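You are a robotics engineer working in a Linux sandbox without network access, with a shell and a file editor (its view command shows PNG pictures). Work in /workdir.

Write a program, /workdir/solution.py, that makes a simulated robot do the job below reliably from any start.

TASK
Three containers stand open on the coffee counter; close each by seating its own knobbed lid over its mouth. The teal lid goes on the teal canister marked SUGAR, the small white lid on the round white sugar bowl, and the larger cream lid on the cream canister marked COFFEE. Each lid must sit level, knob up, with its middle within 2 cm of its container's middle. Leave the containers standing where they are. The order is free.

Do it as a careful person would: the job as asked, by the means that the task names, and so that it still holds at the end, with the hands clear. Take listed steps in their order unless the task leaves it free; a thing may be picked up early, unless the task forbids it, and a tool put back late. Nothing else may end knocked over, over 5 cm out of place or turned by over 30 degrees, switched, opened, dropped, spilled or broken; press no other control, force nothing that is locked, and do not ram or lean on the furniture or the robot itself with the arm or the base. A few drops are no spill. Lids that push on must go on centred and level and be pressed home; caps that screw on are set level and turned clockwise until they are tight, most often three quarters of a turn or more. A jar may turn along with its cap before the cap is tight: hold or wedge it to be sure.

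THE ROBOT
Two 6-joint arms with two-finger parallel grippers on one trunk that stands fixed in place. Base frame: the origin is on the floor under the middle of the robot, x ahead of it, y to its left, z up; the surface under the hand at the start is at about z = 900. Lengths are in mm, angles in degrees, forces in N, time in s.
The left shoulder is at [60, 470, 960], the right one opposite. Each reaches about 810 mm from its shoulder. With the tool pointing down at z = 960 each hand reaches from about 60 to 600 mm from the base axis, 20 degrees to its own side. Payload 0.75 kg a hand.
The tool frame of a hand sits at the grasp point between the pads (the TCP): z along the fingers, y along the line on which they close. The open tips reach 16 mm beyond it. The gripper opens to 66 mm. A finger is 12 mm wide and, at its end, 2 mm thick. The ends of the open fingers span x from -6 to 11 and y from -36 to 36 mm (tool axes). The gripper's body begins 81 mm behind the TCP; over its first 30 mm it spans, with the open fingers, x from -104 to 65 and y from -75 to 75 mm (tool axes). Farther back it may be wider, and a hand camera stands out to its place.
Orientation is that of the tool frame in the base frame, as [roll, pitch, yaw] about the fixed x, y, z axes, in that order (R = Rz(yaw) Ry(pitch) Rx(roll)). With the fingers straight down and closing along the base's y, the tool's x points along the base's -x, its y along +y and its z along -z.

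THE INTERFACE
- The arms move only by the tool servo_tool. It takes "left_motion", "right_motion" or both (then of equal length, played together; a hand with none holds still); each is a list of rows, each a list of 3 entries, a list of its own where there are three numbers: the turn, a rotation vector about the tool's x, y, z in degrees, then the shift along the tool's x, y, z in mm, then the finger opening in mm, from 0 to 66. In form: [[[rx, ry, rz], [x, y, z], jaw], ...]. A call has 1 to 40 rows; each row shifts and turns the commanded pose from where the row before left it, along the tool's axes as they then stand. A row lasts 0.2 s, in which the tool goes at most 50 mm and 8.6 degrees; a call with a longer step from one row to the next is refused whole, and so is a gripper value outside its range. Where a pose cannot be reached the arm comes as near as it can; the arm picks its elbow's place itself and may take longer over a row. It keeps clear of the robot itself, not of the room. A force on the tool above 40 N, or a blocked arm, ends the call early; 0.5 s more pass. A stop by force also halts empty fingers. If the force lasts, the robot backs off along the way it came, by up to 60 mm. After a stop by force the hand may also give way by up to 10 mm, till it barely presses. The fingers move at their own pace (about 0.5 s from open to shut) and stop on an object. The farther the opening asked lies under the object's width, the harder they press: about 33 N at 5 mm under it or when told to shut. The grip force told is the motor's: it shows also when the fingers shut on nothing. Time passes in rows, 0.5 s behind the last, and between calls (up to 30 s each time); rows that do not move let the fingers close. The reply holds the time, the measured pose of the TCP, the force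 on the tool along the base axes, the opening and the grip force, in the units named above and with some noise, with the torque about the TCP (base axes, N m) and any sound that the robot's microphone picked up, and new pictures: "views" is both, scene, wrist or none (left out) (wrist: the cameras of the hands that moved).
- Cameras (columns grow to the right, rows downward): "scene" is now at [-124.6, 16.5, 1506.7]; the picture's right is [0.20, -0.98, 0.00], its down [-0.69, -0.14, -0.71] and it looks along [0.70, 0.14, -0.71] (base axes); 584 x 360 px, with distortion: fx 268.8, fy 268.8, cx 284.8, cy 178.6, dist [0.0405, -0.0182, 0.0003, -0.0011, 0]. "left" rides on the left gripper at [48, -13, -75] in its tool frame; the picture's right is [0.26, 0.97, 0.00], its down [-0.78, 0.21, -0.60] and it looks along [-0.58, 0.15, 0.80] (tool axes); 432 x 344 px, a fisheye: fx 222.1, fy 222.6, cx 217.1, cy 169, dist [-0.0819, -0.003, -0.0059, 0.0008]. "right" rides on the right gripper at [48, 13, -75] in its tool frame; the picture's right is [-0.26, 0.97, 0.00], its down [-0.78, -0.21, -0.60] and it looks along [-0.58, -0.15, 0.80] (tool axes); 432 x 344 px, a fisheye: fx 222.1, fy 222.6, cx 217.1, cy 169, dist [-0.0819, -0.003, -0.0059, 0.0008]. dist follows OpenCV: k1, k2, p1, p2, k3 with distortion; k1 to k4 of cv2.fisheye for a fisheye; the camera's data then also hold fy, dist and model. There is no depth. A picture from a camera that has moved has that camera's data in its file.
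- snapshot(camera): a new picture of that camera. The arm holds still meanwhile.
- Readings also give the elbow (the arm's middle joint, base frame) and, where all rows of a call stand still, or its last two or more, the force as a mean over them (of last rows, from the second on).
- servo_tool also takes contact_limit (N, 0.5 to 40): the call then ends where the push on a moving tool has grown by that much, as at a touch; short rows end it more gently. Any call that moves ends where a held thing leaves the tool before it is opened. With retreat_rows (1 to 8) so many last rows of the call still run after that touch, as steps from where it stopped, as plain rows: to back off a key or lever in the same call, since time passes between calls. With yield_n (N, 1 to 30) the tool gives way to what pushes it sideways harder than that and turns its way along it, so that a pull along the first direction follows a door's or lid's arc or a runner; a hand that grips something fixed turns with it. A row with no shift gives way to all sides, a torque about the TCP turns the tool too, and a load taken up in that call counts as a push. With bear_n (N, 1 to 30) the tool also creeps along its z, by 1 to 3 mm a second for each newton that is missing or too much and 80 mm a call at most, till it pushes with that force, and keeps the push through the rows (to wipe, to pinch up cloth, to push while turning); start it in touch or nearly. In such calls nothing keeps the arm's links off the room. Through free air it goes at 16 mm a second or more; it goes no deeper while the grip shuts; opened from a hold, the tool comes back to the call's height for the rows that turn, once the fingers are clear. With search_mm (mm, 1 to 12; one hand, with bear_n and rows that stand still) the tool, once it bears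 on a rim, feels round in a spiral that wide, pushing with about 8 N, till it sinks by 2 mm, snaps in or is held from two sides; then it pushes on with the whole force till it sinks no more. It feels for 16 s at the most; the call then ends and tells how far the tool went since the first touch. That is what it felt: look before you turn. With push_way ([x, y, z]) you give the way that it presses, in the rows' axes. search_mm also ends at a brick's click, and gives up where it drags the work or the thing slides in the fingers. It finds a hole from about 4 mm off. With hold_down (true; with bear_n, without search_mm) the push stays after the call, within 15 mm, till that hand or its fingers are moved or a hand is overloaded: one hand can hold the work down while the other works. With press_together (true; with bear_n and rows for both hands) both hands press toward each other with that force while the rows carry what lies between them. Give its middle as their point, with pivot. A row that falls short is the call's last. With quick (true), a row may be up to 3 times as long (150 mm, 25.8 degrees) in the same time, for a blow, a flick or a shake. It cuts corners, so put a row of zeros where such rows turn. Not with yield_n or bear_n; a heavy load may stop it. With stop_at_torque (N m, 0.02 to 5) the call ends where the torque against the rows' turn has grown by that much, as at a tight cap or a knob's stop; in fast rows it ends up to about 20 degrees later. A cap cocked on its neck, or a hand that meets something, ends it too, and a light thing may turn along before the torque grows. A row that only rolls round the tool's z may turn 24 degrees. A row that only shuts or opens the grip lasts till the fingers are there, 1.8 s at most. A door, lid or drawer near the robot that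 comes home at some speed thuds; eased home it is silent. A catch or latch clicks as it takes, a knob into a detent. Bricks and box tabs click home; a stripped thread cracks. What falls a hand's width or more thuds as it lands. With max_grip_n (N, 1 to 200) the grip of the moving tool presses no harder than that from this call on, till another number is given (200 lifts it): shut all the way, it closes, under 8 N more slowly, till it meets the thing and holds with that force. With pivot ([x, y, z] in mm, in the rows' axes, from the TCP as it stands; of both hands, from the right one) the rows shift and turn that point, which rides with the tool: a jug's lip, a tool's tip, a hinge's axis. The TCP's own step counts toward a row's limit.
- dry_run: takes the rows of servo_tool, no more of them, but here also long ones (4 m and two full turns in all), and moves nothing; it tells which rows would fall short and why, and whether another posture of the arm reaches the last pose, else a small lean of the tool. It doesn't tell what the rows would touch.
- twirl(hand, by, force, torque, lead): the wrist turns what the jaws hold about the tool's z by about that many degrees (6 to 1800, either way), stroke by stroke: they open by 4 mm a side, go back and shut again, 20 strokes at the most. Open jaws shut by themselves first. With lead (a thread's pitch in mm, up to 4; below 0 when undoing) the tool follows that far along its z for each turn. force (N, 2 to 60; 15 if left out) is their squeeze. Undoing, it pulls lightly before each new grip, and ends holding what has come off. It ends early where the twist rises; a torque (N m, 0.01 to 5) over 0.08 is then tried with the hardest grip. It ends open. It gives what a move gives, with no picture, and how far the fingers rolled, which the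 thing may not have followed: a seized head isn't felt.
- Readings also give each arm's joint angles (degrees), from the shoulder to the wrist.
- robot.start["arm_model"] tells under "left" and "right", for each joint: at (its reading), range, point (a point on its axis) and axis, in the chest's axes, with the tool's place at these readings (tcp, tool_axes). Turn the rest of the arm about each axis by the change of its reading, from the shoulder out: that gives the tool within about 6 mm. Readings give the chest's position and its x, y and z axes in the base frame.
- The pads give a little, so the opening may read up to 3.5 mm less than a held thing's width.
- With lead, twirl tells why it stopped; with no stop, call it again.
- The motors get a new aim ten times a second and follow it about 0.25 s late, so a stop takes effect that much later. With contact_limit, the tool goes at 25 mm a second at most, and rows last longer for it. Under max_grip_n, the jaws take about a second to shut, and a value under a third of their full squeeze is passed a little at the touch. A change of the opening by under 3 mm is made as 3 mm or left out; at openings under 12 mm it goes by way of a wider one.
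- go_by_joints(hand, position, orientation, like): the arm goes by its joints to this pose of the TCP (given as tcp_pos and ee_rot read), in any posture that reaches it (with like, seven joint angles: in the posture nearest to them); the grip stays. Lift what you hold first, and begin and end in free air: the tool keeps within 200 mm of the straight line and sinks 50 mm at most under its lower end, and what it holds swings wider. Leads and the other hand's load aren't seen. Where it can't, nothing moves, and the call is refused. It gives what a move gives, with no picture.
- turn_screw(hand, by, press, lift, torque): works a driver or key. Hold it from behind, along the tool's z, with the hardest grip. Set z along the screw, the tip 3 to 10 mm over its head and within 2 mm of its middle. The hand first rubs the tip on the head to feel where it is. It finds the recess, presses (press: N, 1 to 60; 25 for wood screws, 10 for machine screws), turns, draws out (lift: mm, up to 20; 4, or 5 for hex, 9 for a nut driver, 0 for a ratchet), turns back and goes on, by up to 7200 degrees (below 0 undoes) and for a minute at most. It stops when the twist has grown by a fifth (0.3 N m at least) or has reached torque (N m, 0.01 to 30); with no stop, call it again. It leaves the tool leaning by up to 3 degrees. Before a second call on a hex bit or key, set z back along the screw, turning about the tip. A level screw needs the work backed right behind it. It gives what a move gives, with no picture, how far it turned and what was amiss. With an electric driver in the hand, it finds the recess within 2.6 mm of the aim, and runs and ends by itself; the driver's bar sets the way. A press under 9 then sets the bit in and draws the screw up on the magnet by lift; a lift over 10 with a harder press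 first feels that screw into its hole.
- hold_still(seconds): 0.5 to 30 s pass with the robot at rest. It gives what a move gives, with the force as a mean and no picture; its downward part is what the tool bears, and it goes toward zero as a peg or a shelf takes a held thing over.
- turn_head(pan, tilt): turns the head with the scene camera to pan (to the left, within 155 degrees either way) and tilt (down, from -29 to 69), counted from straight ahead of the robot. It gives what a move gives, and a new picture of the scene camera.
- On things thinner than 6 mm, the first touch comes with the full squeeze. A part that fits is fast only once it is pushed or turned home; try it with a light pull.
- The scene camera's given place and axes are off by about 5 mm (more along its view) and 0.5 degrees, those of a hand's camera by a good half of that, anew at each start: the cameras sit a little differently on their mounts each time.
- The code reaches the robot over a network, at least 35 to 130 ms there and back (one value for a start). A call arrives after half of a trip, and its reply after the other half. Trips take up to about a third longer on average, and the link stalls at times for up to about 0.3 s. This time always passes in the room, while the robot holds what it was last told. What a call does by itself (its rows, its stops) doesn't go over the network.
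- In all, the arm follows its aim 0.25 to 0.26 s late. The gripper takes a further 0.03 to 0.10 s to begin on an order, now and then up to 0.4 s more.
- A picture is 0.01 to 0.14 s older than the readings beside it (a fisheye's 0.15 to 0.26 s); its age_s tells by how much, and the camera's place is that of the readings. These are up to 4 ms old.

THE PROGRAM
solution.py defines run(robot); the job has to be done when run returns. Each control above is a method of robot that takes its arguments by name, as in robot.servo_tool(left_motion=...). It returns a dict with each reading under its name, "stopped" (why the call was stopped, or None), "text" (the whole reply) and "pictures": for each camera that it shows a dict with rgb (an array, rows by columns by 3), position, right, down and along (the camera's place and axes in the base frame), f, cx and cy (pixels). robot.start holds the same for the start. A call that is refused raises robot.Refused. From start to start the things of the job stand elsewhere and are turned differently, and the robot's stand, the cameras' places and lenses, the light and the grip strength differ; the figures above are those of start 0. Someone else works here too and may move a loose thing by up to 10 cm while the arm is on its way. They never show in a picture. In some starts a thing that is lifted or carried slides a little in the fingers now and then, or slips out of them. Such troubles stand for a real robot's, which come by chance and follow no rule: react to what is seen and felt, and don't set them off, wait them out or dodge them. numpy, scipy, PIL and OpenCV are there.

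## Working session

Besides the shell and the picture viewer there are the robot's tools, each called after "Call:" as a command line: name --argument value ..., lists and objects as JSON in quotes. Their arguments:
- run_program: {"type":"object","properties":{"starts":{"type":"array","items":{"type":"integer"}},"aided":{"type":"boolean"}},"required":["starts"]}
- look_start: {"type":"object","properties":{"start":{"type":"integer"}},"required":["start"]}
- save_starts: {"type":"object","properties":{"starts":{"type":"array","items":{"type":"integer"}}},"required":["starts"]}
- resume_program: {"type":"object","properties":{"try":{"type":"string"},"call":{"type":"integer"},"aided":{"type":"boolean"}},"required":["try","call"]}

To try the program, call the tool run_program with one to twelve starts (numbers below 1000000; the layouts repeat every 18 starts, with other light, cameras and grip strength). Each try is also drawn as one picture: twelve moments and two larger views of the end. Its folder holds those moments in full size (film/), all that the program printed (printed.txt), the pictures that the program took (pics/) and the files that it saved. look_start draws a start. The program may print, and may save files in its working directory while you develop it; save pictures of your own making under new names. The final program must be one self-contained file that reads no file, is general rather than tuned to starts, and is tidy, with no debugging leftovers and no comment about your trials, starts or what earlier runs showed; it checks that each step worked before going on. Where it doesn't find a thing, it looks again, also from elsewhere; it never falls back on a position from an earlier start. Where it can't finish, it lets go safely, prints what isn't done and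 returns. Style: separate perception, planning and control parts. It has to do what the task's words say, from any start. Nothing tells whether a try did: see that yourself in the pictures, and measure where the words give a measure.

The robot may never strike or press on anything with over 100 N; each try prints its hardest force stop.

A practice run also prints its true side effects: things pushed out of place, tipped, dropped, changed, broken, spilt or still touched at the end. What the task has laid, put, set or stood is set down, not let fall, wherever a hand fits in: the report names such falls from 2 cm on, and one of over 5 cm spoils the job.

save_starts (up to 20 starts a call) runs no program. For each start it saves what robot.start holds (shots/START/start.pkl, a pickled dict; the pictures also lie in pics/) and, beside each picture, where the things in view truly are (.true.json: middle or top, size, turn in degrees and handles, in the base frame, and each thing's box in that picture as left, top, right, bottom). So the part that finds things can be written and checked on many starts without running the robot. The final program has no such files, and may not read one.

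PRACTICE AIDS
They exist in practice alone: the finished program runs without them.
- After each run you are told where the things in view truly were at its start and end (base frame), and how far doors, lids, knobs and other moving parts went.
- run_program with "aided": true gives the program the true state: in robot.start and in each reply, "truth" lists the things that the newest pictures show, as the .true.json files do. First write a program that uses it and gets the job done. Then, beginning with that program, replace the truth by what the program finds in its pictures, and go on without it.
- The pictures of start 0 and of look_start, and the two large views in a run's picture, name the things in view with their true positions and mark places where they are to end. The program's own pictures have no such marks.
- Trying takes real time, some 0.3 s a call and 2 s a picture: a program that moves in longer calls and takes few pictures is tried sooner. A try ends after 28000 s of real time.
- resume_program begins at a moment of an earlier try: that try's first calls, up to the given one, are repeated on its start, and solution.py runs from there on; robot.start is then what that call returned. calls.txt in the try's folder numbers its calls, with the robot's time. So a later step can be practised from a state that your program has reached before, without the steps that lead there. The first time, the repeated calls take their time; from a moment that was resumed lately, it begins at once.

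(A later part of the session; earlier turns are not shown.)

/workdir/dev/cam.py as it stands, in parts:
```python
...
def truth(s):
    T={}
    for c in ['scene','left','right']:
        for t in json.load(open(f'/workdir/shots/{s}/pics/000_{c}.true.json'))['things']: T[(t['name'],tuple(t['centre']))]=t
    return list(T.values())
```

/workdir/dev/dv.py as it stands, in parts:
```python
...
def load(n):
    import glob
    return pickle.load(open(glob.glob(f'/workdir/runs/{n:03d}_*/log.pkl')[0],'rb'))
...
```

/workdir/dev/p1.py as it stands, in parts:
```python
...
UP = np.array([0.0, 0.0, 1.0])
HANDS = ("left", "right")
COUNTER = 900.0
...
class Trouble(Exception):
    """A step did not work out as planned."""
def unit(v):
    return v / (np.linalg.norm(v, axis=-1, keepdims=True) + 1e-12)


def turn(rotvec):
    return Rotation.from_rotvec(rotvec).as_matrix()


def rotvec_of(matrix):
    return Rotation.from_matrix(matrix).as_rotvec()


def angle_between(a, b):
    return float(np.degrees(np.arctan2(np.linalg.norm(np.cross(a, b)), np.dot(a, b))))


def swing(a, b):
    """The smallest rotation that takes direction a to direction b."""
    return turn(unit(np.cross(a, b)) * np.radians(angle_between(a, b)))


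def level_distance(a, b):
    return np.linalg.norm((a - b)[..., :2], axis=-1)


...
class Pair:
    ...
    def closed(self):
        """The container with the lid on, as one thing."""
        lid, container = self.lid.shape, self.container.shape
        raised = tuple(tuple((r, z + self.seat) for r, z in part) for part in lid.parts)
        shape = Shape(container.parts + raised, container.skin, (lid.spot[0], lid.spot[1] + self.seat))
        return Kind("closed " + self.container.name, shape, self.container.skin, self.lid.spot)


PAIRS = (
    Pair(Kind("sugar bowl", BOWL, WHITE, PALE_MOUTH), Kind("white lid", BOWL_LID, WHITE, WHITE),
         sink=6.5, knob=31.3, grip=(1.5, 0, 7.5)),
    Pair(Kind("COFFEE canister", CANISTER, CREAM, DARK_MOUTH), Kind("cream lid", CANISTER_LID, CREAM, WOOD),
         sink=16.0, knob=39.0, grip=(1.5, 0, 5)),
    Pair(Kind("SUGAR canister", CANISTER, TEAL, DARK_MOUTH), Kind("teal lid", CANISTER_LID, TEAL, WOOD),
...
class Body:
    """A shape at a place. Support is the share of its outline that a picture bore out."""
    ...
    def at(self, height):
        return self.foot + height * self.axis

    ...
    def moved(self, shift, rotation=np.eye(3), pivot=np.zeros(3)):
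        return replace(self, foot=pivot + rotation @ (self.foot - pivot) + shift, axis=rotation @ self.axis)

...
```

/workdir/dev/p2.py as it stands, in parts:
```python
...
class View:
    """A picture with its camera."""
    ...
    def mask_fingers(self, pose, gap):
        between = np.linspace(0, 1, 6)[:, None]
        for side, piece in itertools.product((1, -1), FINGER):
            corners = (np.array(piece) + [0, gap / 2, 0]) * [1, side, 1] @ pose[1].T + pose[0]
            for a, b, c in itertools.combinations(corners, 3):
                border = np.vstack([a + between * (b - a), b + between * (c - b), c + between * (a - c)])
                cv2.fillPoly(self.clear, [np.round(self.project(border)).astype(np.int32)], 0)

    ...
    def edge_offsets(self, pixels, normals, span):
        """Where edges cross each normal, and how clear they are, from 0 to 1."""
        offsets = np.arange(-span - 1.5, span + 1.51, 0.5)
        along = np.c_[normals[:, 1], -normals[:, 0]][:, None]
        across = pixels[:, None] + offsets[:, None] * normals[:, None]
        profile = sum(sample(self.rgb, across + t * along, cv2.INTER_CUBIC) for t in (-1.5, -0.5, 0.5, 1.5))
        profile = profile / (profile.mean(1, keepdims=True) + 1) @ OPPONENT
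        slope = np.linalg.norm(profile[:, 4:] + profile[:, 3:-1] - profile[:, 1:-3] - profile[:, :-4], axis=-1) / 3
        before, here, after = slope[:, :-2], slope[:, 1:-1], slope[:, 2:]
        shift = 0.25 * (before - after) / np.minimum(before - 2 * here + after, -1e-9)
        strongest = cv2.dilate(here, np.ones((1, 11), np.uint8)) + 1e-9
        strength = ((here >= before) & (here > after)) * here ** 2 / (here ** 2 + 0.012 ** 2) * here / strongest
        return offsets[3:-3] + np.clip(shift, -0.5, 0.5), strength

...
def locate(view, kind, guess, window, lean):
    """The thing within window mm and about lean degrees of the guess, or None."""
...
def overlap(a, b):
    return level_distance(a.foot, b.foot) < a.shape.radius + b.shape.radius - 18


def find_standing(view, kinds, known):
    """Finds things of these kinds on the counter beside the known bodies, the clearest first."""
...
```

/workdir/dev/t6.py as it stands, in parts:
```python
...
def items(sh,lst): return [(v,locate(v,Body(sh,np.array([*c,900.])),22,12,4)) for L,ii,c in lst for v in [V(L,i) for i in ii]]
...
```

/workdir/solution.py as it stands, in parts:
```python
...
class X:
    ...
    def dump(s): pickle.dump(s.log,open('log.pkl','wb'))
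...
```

View /tmp/a.png

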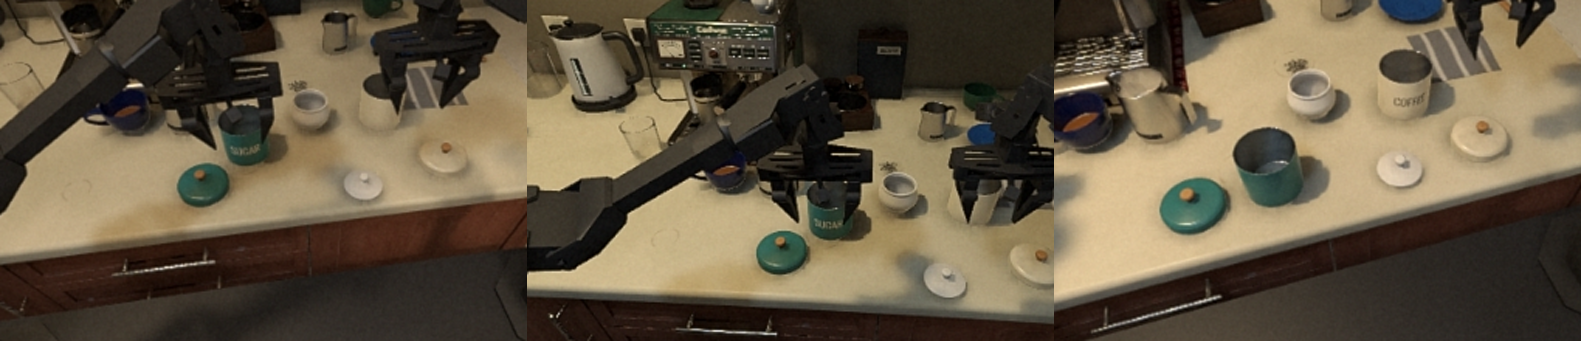

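```bash
cd /workdir/dev; python3 - <<'E'
s=open('p2.py').read()
s=s.replace("""        slope = np.linalg.norm(profile[:, 4:] + profile[:, 3:-1] - profile[:, 1:-3] - profile[:, :-4], axis=-1) / 3
""","""        change = (profile[:, 4:] + profile[:, 3:-1] - profile[:, 1:-3] - profile[:, :-4]) / 3
        slope = np.linalg.norm(change, axis=-1)
""").replace("""        return offsets[3:-3] + np.clip(shift, -0.5, 0.5), strength""","""        bloom = 1.2 * change[:, 1:-1, 0]    # blur lets the bright side of an edge spread over the dark one
        return offsets[3:-3] + np.clip(shift, -0.5, 0.5) + bloom, strength""")
open('p2.py','w').write(s)
E
cat > p3.py <<'E'
# ----------------------------------------------------------------------------------------------
# Planning
# ----------------------------------------------------------------------------------------------

STAND_OFF = 85.0                # how far back along the fingers an approach begins
TRAVEL_HEIGHT = COUNTER + 185   # the empty hand crosses the counter no lower than this
HOVER = 24.0                    # height of a carried lid above what it passes
SAG = 8.0                       # allowance for the hand lying lower than planned


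def box_points(xs, ys, zs):
    return np.array(list(itertools.product(*(np.linspace(a, b, int(abs(b - a) / 15) + 2) for a, b in (xs, ys, zs)))))


# Points on the open gripper, in the tool frame: fingers, camera, body and wrist.
GRIPPER = np.vstack([box_points((-6, 11), (-36, 36), (-10, 16)), box_points((-15, 20), (-72, 72), (-81, -28)),
                     box_points((33, 65), (-28, 28), (-90, -62)), box_points((-104, 65), (-40, 40), (-111, -81)),
                     box_points((-40, 40), (-95, 95), (-135, -81)), box_points((-40, 40), (-40, 40), (-230, -135))])


class Chain:
    """The kinematics of one arm."""

    def __init__(self, start, hand):
        model = start["arm_model"][hand]
        origin, frame = np.array(start["chest position"]), np.array(start["chest axes"])
        self.live = [i for i, (low, high) in enumerate(model["range"]) if high > low]
        self.home = np.radians(model["at"])[self.live]
        self.limits = np.radians(model["range"])[self.live]
        self.points = np.array(model["point"])[self.live] @ frame + origin
        self.axes = unit(np.array(model["axis"])[self.live] @ frame)
        self.tcp = np.array(model["tcp"]) @ frame + origin
        self.tool = Rotation.from_matrix((np.array(model["tool_axes"]) @ frame).T).as_matrix()
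        self.shoulder = self.points[1]

    def bearing(self, point):
        return np.degrees(np.arctan2(point[1] - self.shoulder[1], point[0] - self.shoulder[0]))

    def forward(self, joints):
        """The tool's pose and the Jacobian of pose_error."""
        rotation, shift, points, axes = np.eye(3), np.zeros(3), [], []
        for point, axis, spin in zip(self.points, self.axes, turn(self.axes * (joints - self.home)[:, None])):
            points.append(rotation @ point + shift)
            axes.append(rotation @ axis)
            rotation = rotation @ spin
            shift = points[-1] - rotation @ point
        tcp, axes = rotation @ self.tcp + shift, np.array(axes)
        return (tcp, rotation @ self.tool), np.c_[np.cross(axes, tcp - points), 200 * axes].T

    def inverse(self, pose, joints):
        """Joint angles for the pose, continued from the given ones, or None."""
        for _ in range(16):
            reached, jacobian = self.forward(joints)
            error = pose_error(pose, reached)
            if np.linalg.norm(error) < 0.02:
                return joints
            step = joint_step(jacobian, error)
            joints = joints + step * min(1, 0.5 / np.abs(step).max())
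        return None

    def strain(self, joints):
        """0 for an easy posture, rising near a stretched elbow or a straight wrist; inf if unusable."""
        if joints is None or np.any(joints < self.limits[:, 0] + 0.06) or np.any(joints > self.limits[:, 1] - 0.06):
            return np.inf
        elbow, wrist = np.degrees(joints[[2, 4]])
        if elbow < 28 or wrist < 12:
            return np.inf
        return max(0, 58 - elbow) / 10 + max(0, 24 - wrist) / 8

    def path_strain(self, poses, joints):
        worst = 0.0
        for pose in poses:
            joints = self.inverse(pose, joints)
            worst = max(worst, self.strain(joints))
            if worst == np.inf:
                break
        return worst

    def facing(self, point):
        """An ordinary posture with the arm turned to the point."""
        waist = self.home[0] + self.axes[0][2] * np.radians(self.bearing(point) - self.bearing(self.points[4]))
        return np.array([waist, 0.2, 1.3, 0.0, 1.0, 0.0])


def pose_error(wanted, actual):
    return np.r_[wanted[0] - actual[0], 200 * rotvec_of(wanted[1] @ actual[1].T)]


def joint_step(jacobian, error):
    return np.linalg.solve(jacobian.T @ jacobian + 4 * np.eye(6), jacobian.T @ error)


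def tool_axes(heading, tilt):
    """Fingers that point down, tilted toward the heading, and close level."""
    return Rotation.from_euler("yz", [180 - tilt, heading], degrees=True).as_matrix()


def lifted(pose, by):
    return pose[0] + by * UP, pose[1]


def backed(pose, by):
    return pose[0] - by * pose[1][:, 2], pose[1]


def no_lower(pose, height):
    return lifted(pose, max(0.0, height - pose[0][2]))


def holding(pair, lid, axes):
    """The pose of a hand with these axes that holds the lid by its knob."""
    return lid.at(pair.knob) - axes @ pair.grip, axes


def lid_on_rim(pair, container):
    return Body(pair.lid.shape, container.top, container.axis)


def between(start, end, step):
    """Poses from start to end, at most step mm and 7 degrees apart, easing in and out."""
    twist = rotvec_of(end[1] @ start[1].T)
    count = int(1.5 * max(np.linalg.norm(end[0] - start[0]) / step, np.degrees(np.linalg.norm(twist)) / 7)) + 1
    shares = np.arange(1, count + 1) / count
    return [(start[0] + s * (end[0] - start[0]), turn(s * twist) @ start[1]) for s in shares ** 2 * (3 - 2 * shares)]


def through(poses, step):
    return [pose for start, end in zip(poses, poses[1:]) for pose in between(start, end, step)]


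def clearance(pose, bodies):
    """The least distance between the gripper and the bodies."""
    points = GRIPPER @ pose[1].T + pose[0] - SAG * UP
    least = np.inf
    for body in bodies:
        for part in body.shape.parts:
            top = body.at(part[-1][1])
            beside = level_distance(points, top) - max(r for r, _ in part)
            least = min(least, np.maximum(beside, points[:, 2] - top[2]).min())
    return least


def best_axes(chain, pair, lid, tilt, rises, bodies):
    """The cost and axes of the best heading for holding the lid there, and that much higher or lower."""
    best = (np.inf, None)
    for swerve in (0, 15, -15, 30, -30, 45, -45, 65, -65):
        cost = (swerve / 35) ** 2
        if cost >= best[0]:
            break
        pose = holding(pair, lid, swing(UP, lid.axis) @ tool_axes(chain.bearing(lid.foot) + swerve, tilt))
        poses = [backed(pose, STAND_OFF), backed(pose, STAND_OFF / 2)] + [lifted(pose, rise) for rise in rises]
        room = min(clearance(p, bodies) for p in poses)
        if room > 3:
            cost += max(0, 25 - room) / 6
            cost += chain.path_strain([no_lower(poses[0], TRAVEL_HEIGHT)] + poses, chain.facing(lid.foot))
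            if cost < best[0]:
                best = (cost, pose[1])
    return best


@dataclass
class Transfer:
    """Which hand moves a lid, and how it is turned at both ends."""
    hand: str
    tilt: float
    pick: np.ndarray
    place: np.ndarray
    cost: float


def plan_transfer(chains, pair, lid, goal, sink, bodies):
    """The easiest way to take the lid to the goal and sink it in there, or None."""
    best = Transfer("", 0, None, None, np.inf)
    for tilt, hand in itertools.product((30, 36, 24, 42, 18, 48, 54, 10, 60, 66), HANDS):
        cost = ((tilt - 30) / 16) ** 2
        if cost < best.cost:
            place_cost, place = best_axes(chains[hand], pair, goal, tilt, (HOVER, -sink),
                                          [body for body in bodies if not overlap(body, goal)])
            if cost + place_cost < best.cost:
                pick_cost, pick = best_axes(chains[hand], pair, lid, tilt, (0, goal.foot[2] + HOVER - lid.foot[2]),
                                            [body for body in bodies if not overlap(body, lid)])
                if cost + place_cost + pick_cost < best.cost:
                    best = Transfer(hand, tilt, pick, place, cost + place_cost + pick_cost)
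    return best if best.hand else None


def plan_carry(chain, joints, start, end, held, bodies):
    """Waypoints that take the held lid (given in the tool frame) round or over the bodies."""
    hang = -(start[1] @ held.foot)[2]
    floor = max(start[0][2], end[0][2])
    across = unit(np.cross(UP, end[0] - start[0]))
    middle = ((start[0] + end[0]) / 2, turn(rotvec_of(end[1] @ start[1].T) / 2) @ start[1])
    routes = []
    for detour, rise in itertools.product((0, 50, -50, 100, -100, 150, -150), range(0, 151, 15)):
        route = [no_lower(pose, floor + rise) for pose in (start, (middle[0] + detour * across, middle[1]), end)]
        poses = through(route, 25.0)
        cost = abs(detour) / 4 + rise
        for body in bodies:
            gap = min(level_distance(p, body.foot) for p, _ in poses) - body.shape.radius - held.shape.radius
            if gap < 18:
                cost += np.inf if floor + rise - hang < body.top[2] + HOVER - 4 else 18 - gap
        routes.append((cost, route if detour else route[::2], poses))
    for cost, route, poses in sorted(routes, key=lambda entry: entry[0]):
        if cost < np.inf and min(clearance(pose, bodies) for pose in poses) > 8:
            if chain.path_strain(route[:1] + poses, joints) < np.inf:
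                return route + [end]
    raise Trouble("there is no free way to carry the lid")


E
cat > p4.py <<'E'
# ----------------------------------------------------------------------------------------------
# Control
# ----------------------------------------------------------------------------------------------

OPEN = 66.0
# How far a joint's command must at least lead it, up and down, before friction lets it follow.
LEAD = np.radians([[0.12, 0.25, 0.25, 0.1, 0.1, 0.12], [0.12, 1.0, 0.4, 0.1, 0.2, 0.12]])


class Arm:
    """Moves one arm in the base frame and keeps track of its command."""

    def __init__(self, robot, hand):
        self.robot, self.hand = robot, hand
        self.chain = Chain(robot.start, hand)
        self.take_reading(robot.start)
        self.aim, self.jaw = self.pose, OPEN
        camera = View(robot.start["pictures"][hand])
        self.mount = (camera.axes @ (self.pose[0] - camera.eye), camera.axes @ self.pose[1])
        self.parked = (np.array([290.0, self.chain.shoulder[1], COUNTER + 230]), tool_axes(0, 20))

    def take_reading(self, reply):
        def read(name):
            return np.array(reply[f"{self.hand}_{name}"], float)
        self.pose = (read("tcp_pos"), Rotation.from_euler("xyz", read("ee_rot"), degrees=True).as_matrix())
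        self.joints = np.radians(read("joint angles"))[self.chain.live]
        self.force, self.gap = read("force"), float(read("finger_gap"))

    def look(self):
        """A picture from the hand's camera; its place also gives a fresh reading of the pose."""
        view = View(self.robot.snapshot(camera=self.hand)["pictures"][self.hand])
        self.pose = (view.eye + view.axes.T @ self.mount[0], view.axes.T @ self.mount[1])
        view.mask_fingers(self.pose, self.gap)
        return view

    def play(self, poses):
        """Commands the poses, one row each."""
        for first in range(0, len(poses), 40):
            rows, aim = [], self.aim
            for pose in poses[first:first + 40]:
                rows.append([np.degrees(rotvec_of(aim[1].T @ pose[1])).tolist(),
                             (aim[1].T @ (pose[0] - aim[0])).tolist(), self.jaw])
                aim = pose
            try:
                reply = self.robot.servo_tool(**{self.hand + "_motion": rows})
            except self.robot.Refused as refusal:
                raise Trouble(f"a move was refused: {refusal}") from None
            self.take_reading(reply)
            if reply["stopped"] or "out of reach" in reply["text"]:
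                self.aim = self.pose
                raise Trouble(reply["stopped"] or f"the {self.hand} hand fell short")
            self.aim = aim

    def move(self, *waypoints, step=35.0):
        poses = through([self.aim, *waypoints], step)
        self.play(poses)

    def travel(self, pose):
        """Takes the empty hand up, across and down to the pose."""
        self.move(no_lower(self.aim, TRAVEL_HEIGHT), no_lower(pose, TRAVEL_HEIGHT), pose)

    def park(self):
        if np.linalg.norm(self.aim[0] - self.parked[0]) > 1:
            self.travel(self.parked)

    def nudge(self, pose):
        """One move toward a nearby pose, with each joint's command leading by what its friction needs."""
        jacobian = self.chain.forward(self.joints)[1]
        way = joint_step(jacobian, pose_error(pose, self.pose))
        lead = joint_step(jacobian, pose_error(self.aim, self.pose))
        needed = np.where(way > 0, np.maximum(lead, LEAD[0]), np.minimum(lead, -LEAD[1]))
        matters = np.abs(way) * np.linalg.norm(jacobian, axis=0) > 0.35
        offset = jacobian @ np.where(matters, needed, 0.8 * lead)
        self.move((pose[0] + offset[:3], turn(offset[3:] / 200) @ pose[1]), step=6.0)

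    def settle(self, pose, level=0.5, height=1.5, tries=6):
        """Brings the measured pose to within that many mm of a nearby pose."""
        for _ in range(tries):
            error = pose_error(pose, self.pose)
            if np.hypot(*error[:2]) < level and abs(error[2]) < height and np.linalg.norm(error[3:]) < 4 * level:
                return
            self.nudge(pose)

    def set_jaw(self, opening):
        self.jaw = opening
        self.play([self.aim] * 2)

    def in_tool(self, body):
        return body.moved(-self.pose[0], self.pose[1].T, self.pose[0])

    def from_tool(self, body):
        return body.moved(self.pose[0], self.pose[1])


class Worker:
    """An arm that works by its own camera.

    It learns how its readings differ from the head camera's map (offset) and how the true
    hand is tilted against them (skew, in the tool frame).
    """

    def __init__(self, arm):
        self.arm = arm
        self.offset, self.skew = np.zeros(3), np.eye(3)

    def sight(self, kind, expected, window, lean=4.0, upright=True):
        """Finds a thing near where it is expected. Gives it in the base frame and in the tool frame."""
        arm = self.arm
        view = arm.look()
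        seen = locate(view, kind, arm.from_tool(arm.in_tool(expected).moved(0, self.skew.T)), window, lean)
        if seen is None:
            raise Trouble(f"the {kind.name} is not where it was")
        seen = arm.in_tool(seen)
        if upright:
            self.skew = swing(seen.axis, arm.pose[1].T @ UP)
        return arm.from_tool(seen.moved(0, self.skew)), seen

    def survey(self, pair, container, axes):
        arm = self.arm
        body = container.moved(self.offset)
        arm.travel(backed(holding(pair, lid_on_rim(pair, body), axes), STAND_OFF))
        for window, back in ((40, 25), (12, 0)):
            body, _ = self.sight(pair.container, body, window)
            arm.settle(backed(holding(pair, lid_on_rim(pair, body), axes), back), level=1.5, height=3)
        body, seen = self.sight(pair.container, body, 8)
        self.offset = body.top - container.top
        mouth = arm.from_tool(seen)
        arm.move(lifted(arm.pose, 20), backed(arm.pose, STAND_OFF))
        return mouth

    def pick(self, pair, lid, axes):
        arm = self.arm
        body = lid.moved(self.offset)
        arm.travel(backed(holding(pair, body, axes), STAND_OFF))
        body, seen = self.sight(pair.lid, body, 30)
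        arm.settle(backed(holding(pair, body, axes), 28), level=2, height=3)
        body, seen = self.sight(pair.lid, body, 12)
        for _ in range(3):
            miss = seen.at(pair.knob) - pair.grip
            if np.all(np.abs(miss) < (1.2, 2.0, 1.5)):
                break
            arm.settle((arm.pose[0] + arm.pose[1] @ self.skew @ miss, axes), level=0.8, height=1.0)
            body, seen = self.sight(pair.lid, body, 8)
        arm.set_jaw(0.0)
        return seen.moved(-seen.at(pair.knob) * [0, 1, 0])

    def held_lid(self, pair, held):
        arm = self.arm
        view = arm.look()
        seen = locate(view, pair.lid, arm.from_tool(held), 8, 6)
        if seen is None or arm.gap < 6:
            raise Trouble("lost")
        return arm.in_tool(seen)

    def seat(self, pair, held, mouth, axes, bodies):
        arm = self.arm
        def touching():
            level = swing(axes @ held.axis, mouth.axis) @ axes
            return mouth.top - level @ held.foot, level
        arm.move(lifted(arm.pose, 40), step=15)
        held = self.held_lid(pair, held)
        arm.move(*plan_carry(arm.chain, arm.joints, arm.aim, lifted(touching(), HOVER), held, bodies), step=25)
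        arm.settle(lifted(touching(), 14), level=1, height=3)
        held = self.held_lid(pair, held)
        arm.robot.snapshot(camera="scene")
        arm.settle(lifted(touching(), 5))
        for z in np.arange(1, -pair.sink - 12, -4):
            arm.nudge(lifted(touching(), z))
            LOG('   down', z, (arm.pose[0] - touching()[0]), arm.aim[0] - arm.pose[0], arm.force)
            if arm.force[2] > 22 or arm.pose[0][2] - arm.aim[0][2] > 22: break
        self.held_lid(pair, held)
        arm.move(arm.pose)
        arm.set_jaw(OPEN)
        arm.move(lifted(arm.pose, 25), backed(arm.pose, 70))
        lid = locate(arm.look(), pair.lid, lid_on_rim(pair, mouth).moved(-pair.sink * UP), 15, 8)
        LOG('   after', lid.foot - mouth.top, angle_between(lid.axis, mouth.axis))


def run(robot):
    workers = {hand: Worker(Arm(robot, hand)) for hand in HANDS}
    chains = {hand: workers[hand].arm.chain for hand in HANDS}
    for w in workers.values():
        w.arm.park()
    found = find_standing(View(robot.turn_head(pan=0, tilt=46)["pictures"]["scene"]), [k for p in PAIRS for k in (p.container, p.lid)], [])
    for pair in PAIRS:
        lid, container = found[pair.lid], found[pair.container]
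        bodies = [b for k, b in found.items() if k != pair.lid]
        plan = plan_transfer(chains, pair, lid, lid_on_rim(pair, container), pair.sink, bodies)
        w = workers[plan.hand]
        try:
            mouth = w.survey(pair, container, plan.place)
            held = w.pick(pair, lid, plan.pick)
            w.seat(pair, held, mouth, plan.place, [b.moved(w.offset) for b in bodies if b is not container])
            del found[pair.lid], found[pair.container]
            found[pair.closed] = Body(pair.closed.shape, container.foot)
        except Trouble as trouble:
            LOG(trouble)
        w.arm.park()
    robot.snapshot(camera="scene")
E
cat > rec.py <<'E'


# ---- development recorder
import pickle as _pk, time as _time, traceback as _tb
np.set_printoptions(precision=1, suppress=True, linewidth=200)
_log, _lines, _fits, _state = [], [], [], {'t': 0}
def LOG(*a): _lines.append(f"{len(_log)-1:3} " + ' '.join(f'{x:.2f}' if isinstance(x, float) else str(x) for x in a))
class _Rec:
    def __init__(s, r): s._r = r; s.start = r.start; s.Refused = r.Refused; _log.append(('start', r.start))
    def __getattr__(s, n):
        def f(**k):
            r = getattr(s._r, n)(**k); _log.append((n, r)); _state['t'] = r.get('t', _state['t'])
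            if r.get('stopped'): LOG('STOP', r['stopped'])
            for l in r['text'].split('\n'):
                if any(w in l for w in ('sound', 'heard', 'thud', 'click', 'out of reach')): LOG('TEXT', l)
            return r
        return f
def _wrap(name, after):
    g = globals()[name]
    def f(*a, **k):
        t = _time.process_time(); r = g(*a, **k); after(r, _time.process_time() - t, *a, **k); return r
    globals()[name] = f
def _true(kind, near):
    T = [t for t in _log[-1][1].get('truth', []) if ('lid' in t['name']) == ('lid' in kind.name) and 'tilt' in t]
    if not T: return ''
    t = min(T, key=lambda t: np.linalg.norm(np.array(t['centre']) - near)); return f"true {t['centre']} {t['tilt']}"
def _loc(r, dt, view, kind, guess, *a, **k):
    _fits.append((len(_log) - 1, kind.name, guess.foot, guess.axis, None if r is None else (r.foot, r.axis, r.support), a))
    LOG('  locate', kind.name, *(['NONE', guess.foot] if r is None else [r.foot, 'd', r.foot - guess.foot, 'ax', np.degrees(r.axis[:2]), float(r.support)]), f'{dt:.1f}s', _true(kind, guess.foot))
_wrap('locate', _loc)
_wrap('find_standing', lambda r, dt, *a, **k: LOG('found', '; '.join(f'{k.name} {b.foot[:2].round()} {b.support:.2f}' for k, b in r.items())))
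_wrap('plan_transfer', lambda r, dt, ch, pair, lid, goal, *a: LOG('plan', pair.lid.name, r and (r.hand, r.tilt, round(float(r.cost), 1), [round(float(np.degrees(np.arctan2(-R[0, 1], R[1, 1])) - ch[r.hand].bearing(b.foot))) for R, b in ((r.pick, lid), (r.place, goal))]), f'{dt:.1f}s', 't', _state['t']))
_run, _print = run, print
def print(*a): LOG('PRINT', *a); _print(*a)
def run(robot):
    try: _run(_Rec(robot))
    except Exception: LOG(_tb.format_exc()); raise
    finally:
        _pk.dump(_log, open('log.pkl', 'wb')); _pk.dump(_fits, open('fits.pkl', 'wb')); open('dev.txt', 'w').write('\n'.join(_lines) + '\n')
E
cat > build.sh <<'E'
cd /workdir/dev; cat p1.py p2.py p3.py p4.py > main.py; if [ "$1" = final ]; then cp main.py ../solution.py; else cat main.py rec.py $1 > ../solution.py; fi
E
sh build.sh; cat > t10.py <<'E'
from main import *; from dv import *
import time
for s in range(18):
    st=pickle.load(open(f'../shots/{s}/start.pkl','rb')); ch={h:Chain(st,h) for h in HANDS}; T=sorted(truth(s),key=lambda t:t['centre'][1])
    g=lambda n,i:np.array([t for t in T if t['name']==n][i]['centre'][:2]+[900.])
    F={k:Body(k.shape,p) for k,p in zip([k for p in PAIRS for k in(p.container,p.lid)],[g('sugar bowl',0),g('sugar bowl lid',0),g('canister',0),g('lid',0),g('canister',1),g('lid',1)])}
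    o=[]; t0=time.time()
    for pair in PAIRS:
        lid,c=F.pop(pair.lid),F[pair.container]; goal=lid_on_rim(pair,c); r=plan_transfer(ch,pair,lid,goal,pair.sink,list(F.values())); del F[pair.container]
        if r:
            C=ch[r.hand]; a=holding(pair,lid,r.pick); held=lid.moved(-a[0],a[1].T,a[0]); a=lifted(a,40)
            try: w=plan_carry(C,C.inverse(a,C.facing(a[0])),a,lifted(holding(pair,goal,r.place),HOVER),held,list(F.values())); w=(len(w),round(w[0][0][2]))
            except Trouble: w='NOWAY'
            o.append((r.hand[0],r.tilt,round(float(r.cost),1),[round(float(np.degrees(np.arctan2(-R[0,1],R[1,1]))-C.bearing(b.foot))) for R,b in((r.pick,lid),(r.place,goal))],w))
        else: o.append(None)
        F[pair.closed]=Body(pair.closed.shape,c.foot)
    print(s,*o,round(time.time()-t0,1))
E
python3 t10.py
```

```text
0 ('l', 48, 4.5, [0, 30], (3, 1026)) ('r', 36, 0.3, [15, 0], (3, 1058)) ('l', 30, 0.0, [0, 0], (3, 1058)) 0.7
1 ('l', 36, 0.3, [0, 0], (3, 1027)) ('r', 30, 0.0, [0, 0], (3, 1058)) ('l', 36, 0.3, [15, 0], (3, 1058)) 0.3
2 ('r', 30, 0.0, [0, 0], (3, 1028)) ('r', 30, 0.0, [0, 0], (3, 1058)) ('l', 30, 0.0, [0, 0], (3, 1058)) 0.1
3 ('r', 30, 0.0, [0, 0], (3, 1028)) ('r', 30, 0.0, [0, 0], (3, 1058)) ('l', 30, 0.0, [0, 0], (3, 1058)) 0.1
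4 ('r', 30, 0.8, [0, 0], (3, 1028)) ('r', 30, 0.0, [0, 0], (3, 1058)) ('l', 30, 0.0, [0, 0], (3, 1058)) 0.3
5 ('r', 30, 1.4, [0, 15], (3, 1028)) ('r', 30, 0.0, [0, 0], (3, 1058)) ('l', 36, 0.3, [15, 0], (3, 1058)) 0.5
6 ('l', 36, 0.2, [0, 0], (3, 1027)) ('r', 30, 0.0, [0, 0], (3, 1058)) ('l', 30, 0.0, [0, 0], (3, 1058)) 0.2
7 ('r', 48, 4.7, [30, -15], (3, 1026)) ('r', 30, 0.0, [0, 0], (3, 1058)) ('l', 30, 0.0, [0, 0], (3, 1058)) 0.6
8 ('l', 48, 6.2, [45, -15], (3, 1056)) ('r', 60, 4.1, [-15, 0], (3, 1057)) ('l', 30, 0.0, [0, 0], (3, 1058)) 1.0
9 ('r', 30, 1.4, [15, 15], (3, 1028)) ('r', 30, 0.0, [0, 0], (3, 1058)) ('l', 30, 0.0, [0, 0], (3, 1058)) 0.4
10 ('l', 36, 0.3, [15, 0], (3, 1027)) ('r', 30, 0.0, [0, 0], (3, 1058)) ('l', 30, 0.0, [0, 0], (3, 1058)) 0.2
11 ('r', 30, 0.0, [0, 0], (3, 1028)) ('r', 30, 0.0, [0, 0], (3, 1058)) ('l', 30, 0.0, [0, 0], (3, 1058)) 0.1
12 ('r', 30, 0.1, [0, 0], (3, 1028)) ('r', 30, 0.0, [0, 0], (3, 1058)) ('l', 30, 0.0, [0, 0], (3, 1058)) 0.2
13 ('r', 30, 1.1, [0, -15], (3, 1028)) ('r', 30, 0.0, [0, 0], (3, 1058)) ('l', 30, 0.0, [0, 0], (3, 1058)) 0.3
14 ('r', 42, 2.1, [15, 0], (3, 1027)) ('r', 30, 0.0, [0, 0], (3, 1058)) ('l', 30, 0.0, [0, 0], (3, 1058)) 0.5
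15 ('r', 24, 0.1, [0, 0], (3, 1028)) ('r', 30, 0.0, [0, 0], (3, 1058)) ('l', 30, 0.0, [0, 0], (3, 1058)) 0.2
16 ('l', 42, 2.4, [45, 0], (3, 1027)) ('r', 36, 0.2, [0, 0], (3, 1058)) ('l', 30, 0.0, [0, 0], (3, 1058)) 0.5
17 ('r', 36, 2.5, [0, 0], 'NOWAY') ('r', 30, 0.0, [0, 0], (3, 1058)) ('l', 30, 0.0, [0, 0], (3, 1058)) 1.2
```

Call:
run_program --starts '[4]' --aided true

```text
start 4: the program ran to its end; ended at 201 s after 147 calls; force stops 0; side effects: none; picture: runs/006_start4/film.png
truly, at the start (base frame, mm): lid middle [320.0, 200.0, 922.0], turned -90.0 degrees; canister middle [410.0, 110.0, 945.0], turned -90.0 degrees; sugar bowl lid middle [259.0, -48.0, 918.0], turned -93.0 degrees; sugar bowl middle [486.0, -41.0, 932.0], turned -36.0 degrees; lid middle [320.0, -300.0, 922.0], turned -90.0 degrees; canister middle [407.0, -171.0, 945.0], turned -97.0 degrees; milk jug middle [515.0, 237.0, 955.0], turned -118.0 degrees; bar cloth middle [568.0, -353.0, 901.0], its own corners [[489.0, -268.0, 901.0], [484.0, -427.0, 901.0], [643.0, -434.0, 903.0], [648.0, -275.0, 901.0]], 100% lying open; steam wand middle [657.0, 254.0, 1097.0], turned to -0.0 degrees (shut 0.0, open 45.0); two-cup button middle [649.0, 274.0, 1180.0], slid to -0.0 (shut 0.0, open 2.0); blue latte cup middle [526.0, 384.0, 932.0], turned 110.0 degrees; one-cup button middle [649.0, 305.0, 1180.0], slid to -0.0 (shut 0.0, open 2.0)
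truly, at the end (base frame, mm): lid middle [423.0, 122.0, 998.0], turned -89.0 degrees; canister middle [423.0, 122.0, 945.0], turned -92.0 degrees; sugar bowl lid middle [487.0, -39.0, 976.0], turned -117.0 degrees; sugar bowl middle [487.0, -40.0, 932.0], turned -35.0 degrees; lid middle [399.0, -159.0, 998.0], turned -83.0 degrees; canister middle [399.0, -159.0, 945.0], turned -98.0 degrees; blue latte cup middle [526.0, 384.0, 932.0], turned 110.0 degrees; grind button middle [646.0, 424.0, 1168.0], slid to -0.0 (shut 0.0, open 2.0); dose dial middle [643.0, 381.0, 1176.0], turned to 60.0 degrees (shut 0.0, open 60.0); milk jug middle [515.0, 237.0, 955.0], turned -118.0 degrees; power button middle [652.0, 424.0, 1192.0], slid to -0.0 (shut 0.0, open 2.0); bar cloth middle [568.0, -353.0, 901.0], its own corners [[489.0, -268.0, 901.0], [484.0, -427.0, 901.0], [643.0, -434.0, 903.0], [648.0, -275.0, 901.0]], 100% lying open; program button middle [649.0, 336.0, 1180.0], slid to -0.0 (shut 0.0, open 2.0); one-cup button middle [649.0, 305.0, 1180.0], slid to -0.0 (shut 0.0, open 2.0); portafilter middle [635.0, 336.0, 1104.0], turned -104.0 degrees; two-cup button middle [649.0, 274.0, 1180.0], slid to -0.0 (shut 0.0, open 2.0)
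truly, parts that move: steam wand turns from 0 (shut) to 45 (open) degrees: -0 at the start, -0 to -0 on the way, -0 at the end; two-cup button slides from 0 (shut) to 2 (open) mm: -0 at the start, -0 to -0 on the way, -0 at the end; one-cup button slides from 0 (shut) to 2 (open) mm: -0 at the start, -0 to -0 on the way, -0 at the end; grind button slides from 0 (shut) to 2 (open) mm: -0 at the start, -0 to -0 on the way, -0 at the end; dose dial turns from 0 (shut) to 60 (open) degrees: 60 at the start, 60 to 60 on the way, 60 at the end; power button slides from 0 (shut) to 2 (open) mm: -0 at the start, -0 to -0 on the way, -0 at the end; program button slides from 0 (shut) to 2 (open) mm: -0 at the start, -0 to -0 on the way, -0 at the end; steam dial turns from 0 (shut) to 60 (open) degrees: 0 at the start, 0 to 0 on the way, 0 at the end
```

```bash
cd /workdir; cat runs/005*/dev.txt | sed 's/  */ /g'
```

```text
cat: 'runs/005*/dev.txt': No such file or directory
```

```bash
cd /workdir; cat runs/006*/dev.txt | sed 's/  */ /g; s/locate//'
```

```text
 3 found teal lid [315. 203.] 0.93; COFFEE canister [ 398. -169.] 0.88; SUGAR canister [404. 112.] 0.84; sugar bowl [480. -40.] 0.80; white lid [252. -45.] 0.68; cream lid [ 307. -295.] 0.64
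 3 plan white lid ('right', 30, 0.8, [0, 0]) 0.2s t 9.20
 5  sugar bowl [477.3 -38.6 900.2] d [-2.3 1.1 0.3] ax [ 1.9 -0.5] 0.79 0.1s true [486.0, -41.0, 932.0] 0
 9  sugar bowl [478.3 -41. 902.3] d [-0.8 -1.8 1.5] ax [ 2.6 -0.5] 0.81 0.1s true [486.0, -41.0, 932.0] 0
 12  sugar bowl [479. -41.8 902.4] d [-0.3 -0.6 -0.2] ax [ 2.5 -0.6] 0.77 0.1s true [486.0, -41.0, 932.0] 0
 15  white lid [252.9 -47.1 902.9] d [2.1 1.4 1.5] ax [ 2.5 -0.5] 0.85 0.1s true [259.0, -48.0, 918.0] 0
 18  white lid [255.3 -49. 903.5] d [-0.1 -1.4 0.4] ax [ 2.1 -1.1] 0.83 0.1s true [259.0, -48.0, 918.0] 0
 22  white lid [255.6 -50.1 904.3] d [-0.5 -0.7 0.8] ax [ 1.9 -0.7] 0.77 0.1s true [259.0, -48.0, 918.0] 0
 25  white lid [253.2 -52.9 928.7] d [-0.2 0.6 0.9] ax [2.8 1.3] 0.80 0.1s true [257.0, -50.0, 942.0] 2
 28  white lid [481.4 -42.6 980.4] d [-0.1 -0.5 -0.4] ax [2.7 0.2] 0.88 0.1s true [487.0, -40.0, 994.0] 1
 36 down 1.00 [ 0.7 -0.9 2.8] [-2. 0.1 6.5] [10.2 8.1 5.7]
 37 down -3.00 [ 0.7 0.2 -4.3] [-3. 0.3 7.8] [ 9.7 10.3 3.8]
 38 down -7.00 [ 0.2 0.5 -5.2] [-2.7 -0.5 3.5] [14. 12.9 9.8]
 39 down -11.00 [ 0.6 0.4 -5.4] [ -2.4 -0.5 -12.2] [ 8. 6.8 12.6]
 40 down -15.00 [ 0.9 0.7 -5.6] [ -3. -1. -21.4] [ 7.1 5.2 17.3]
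 41  white lid [482.8 -41.6 961.9] d [-0.4 -0.3 0.1] ax [ 2.5 -0.9] 0.77 0.1s true [487.0, -39.0, 976.0] 0
 45  white lid [481.7 -39.1 961.3] d [-0.2 3.5 0.4] ax [ 2.2 -0.8] 0.81 0.2s true [487.0, -39.0, 976.0] 0
 45 after [-0.2 3.5 -6.1] 0.37
 46 plan cream lid ('right', 30, 0.0, [0, 0]) 0.0s t 71.90
 48  COFFEE canister [ 398.2 -165. 902. ] d [ 1.8 2. -0.4] ax [ 1. -1.9] 0.89 0.1s true [407.0, -171.0, 945.0] 0
 50  COFFEE canister [ 400.5 -167.3 902. ] d [ 1.4 -0.5 0.5] ax [ 0.8 -1.8] 0.88 0.1s true [407.0, -171.0, 945.0] 0
 52  COFFEE canister [ 400.7 -168. 902.8] d [-0.1 -0.1 0.9] ax [ 1. -2.] 0.90 0.1s true [407.0, -171.0, 945.0] 0
 55  cream lid [ 313.8 -295.3 901.7] d [ 3.3 -1. -1.6] ax [ 1.1 -1.6] 0.83 0.1s true [320.0, -300.0, 922.0] 0
 57  cream lid [ 316.2 -298. 903.1] d [ 1.5 -1.3 1.4] ax [ 0.9 -1.5] 0.85 0.1s true [320.0, -300.0, 922.0] 0
 59  cream lid [ 317.1 -299.3 903.2] d [ 0.5 -0.6 0.1] ax [ 0.6 -1.8] 0.83 0.1s true [320.0, -300.0, 922.0] 0
 62  cream lid [ 315.6 -297.7 936.7] d [-0.9 0.1 -0.4] ax [ 0.9 -1.5] 0.88 0.1s true [320.0, -299.0, 955.0] 1
 66  cream lid [ 402.5 -172.1 1006.2] d [ 0.1 -0. -0. ] ax [ 1.1 -1.9] 0.86 0.1s true [407.0, -172.0, 1024.0] 1
 74 down 1.00 [ 0.2 -0.7 0.9] [-0.4 1. -4.7] [1.4 1. 5.8]
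 75 down -3.00 [-0.1 -1.1 -2.5] [-0.4 2.2 -5.2] [2.9 0.9 6.5]
 76 down -7.00 [-0.3 1.2 -7. ] [-0.8 1. -6.2] [0. 1.1 6.6]
 77 down -11.00 [-0.6 0.1 -9.9] [ 1.4 -1.1 -6.5] [0.5 2.4 6.7]
 78 TEXT heard: snap
 78 down -15.00 [ 1.7 0.4 -13.3] [-0.4 -1.3 -8.1] [ 3. 2.8 11.8]
 79 down -19.00 [ 2.1 0.8 -13.5] [ -3.2 -1.4 -13.6] [ 5.1 2.4 14.4]
 80 down -23.00 [ 2.1 0.7 -13.5] [ -4.9 -1.6 -22.8] [ 5. 2. 18.8]
 81  cream lid [ 404.9 -170. 979.2] d [-0.3 -0.4 -0. ] ax [ 0.3 -2.2] 0.81 0.1s true [408.0, -170.0, 998.0] 0
 85  cream lid [ 392.8 -156.7 979.6] d [-9.5 14.4 2.9] ax [ 1.6 -1.5] 0.81 0.3s true [399.0, -159.0, 998.0] 0
 85 after [ -9.5 14.4 -13.1] 0.75
 86 plan teal lid ('left', 30, 0.0, [0, 0]) 0.0s t 125.20
 88  SUGAR canister [416.7 118. 893.6] d [12.4 6.2 -6.4] ax [-1.9 -2.7] 0.73 0.1s true [410.0, 110.0, 945.0] 0
 92  SUGAR canister [414.1 115.9 894.8] d [-0.6 0.9 0.8] ax [-1.7 -3.3] 0.55 0.1s true [410.0, 110.0, 945.0] 0
 95  SUGAR canister [413.7 114.4 895.6] d [ 0.3 -0.3 0.5] ax [-1.7 -3.3] 0.56 0.1s true [410.0, 110.0, 945.0] 0
 98  teal lid [324.2 202.9 893.6] d [ 0.4 -2.3 -1. ] ax [-1.8 -2.9] 0.97 0.1s true [320.0, 200.0, 922.0] 0
100  teal lid [321.5 199.3 895.1] d [-0.8 -0.4 1.1] ax [-1.8 -2.8] 0.89 0.1s true [320.0, 200.0, 922.0] 0
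107  teal lid [326.3 193.9 895.4] d [ 5.4 -4.5 0.1] ax [-2. -2.6] 0.86 0.1s true [326.0, 196.0, 922.0] 0
114  teal lid [328.4 187.1 895.3] d [ 2.1 -6.7 -0.2] ax [-1.8 -2.5] 0.84 0.1s true [328.0, 189.0, 922.0] 0
121  teal lid [332.2 181. 895.1] d [ 3.8 -6.1 -0.4] ax [-1.9 -2.5] 0.85 0.1s true [332.0, 183.0, 922.0] 0
124  teal lid [329.5 182.6 925.8] d [-0.1 -1.5 -3.2] ax [-2.2 -2.4] 0.89 0.1s true [328.0, 183.0, 952.0] 1
128  teal lid [410.8 109.5 997.5] d [0. 0.1 0.1] ax [-1.8 -3.2] 0.74 0.1s true [409.0, 109.0, 1024.0] 1
134 down 1.00 [-0.9 -0.1 -0.2] [ 0.7 -1.3 -7.4] [-0.1 -0.2 5.3]
135 down -3.00 [ 0.6 0.3 -1.4] [ 1.3 0.4 -11.1] [ 0.5 -1.7 6.7]
136 down -7.00 [ 0.4 1.1 -8.2] [ 0.4 -1.3 -9.8] [ 2.5 -1.2 7.2]
137 down -11.00 [ 0.3 0.1 -9.9] [-0.3 -1.4 -9.2] [ 2.2 -1.6 6.9]
138 down -15.00 [ 0.6 -1.1 -13.2] [ -1.1 -0.5 -10.9] [ 3.7 -3.3 10.3]
139 TEXT heard: snap
139 down -19.00 [ 0.8 -1.6 -14.1] [ -1.8 1.3 -15.8] [ 8.1 -10. 16.3]
140 down -23.00 [ 0.8 -1.7 -14.1] [ -2.3 3.2 -24.6] [ 9. -7.9 21.9]
141  teal lid [412.5 106.8 971.3] d [-0.1 -0. -0. ] ax [-2. -2.9] 0.71 0.1s true [411.0, 107.0, 998.0] 0
145  teal lid [426.3 124. 971.2] d [15.3 14.8 1.8] ax [-1.6 -3.2] 0.92 0.3s true [423.0, 122.0, 998.0] 0
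145 after [ 15.3 14.8 -14.2] 0.13
```

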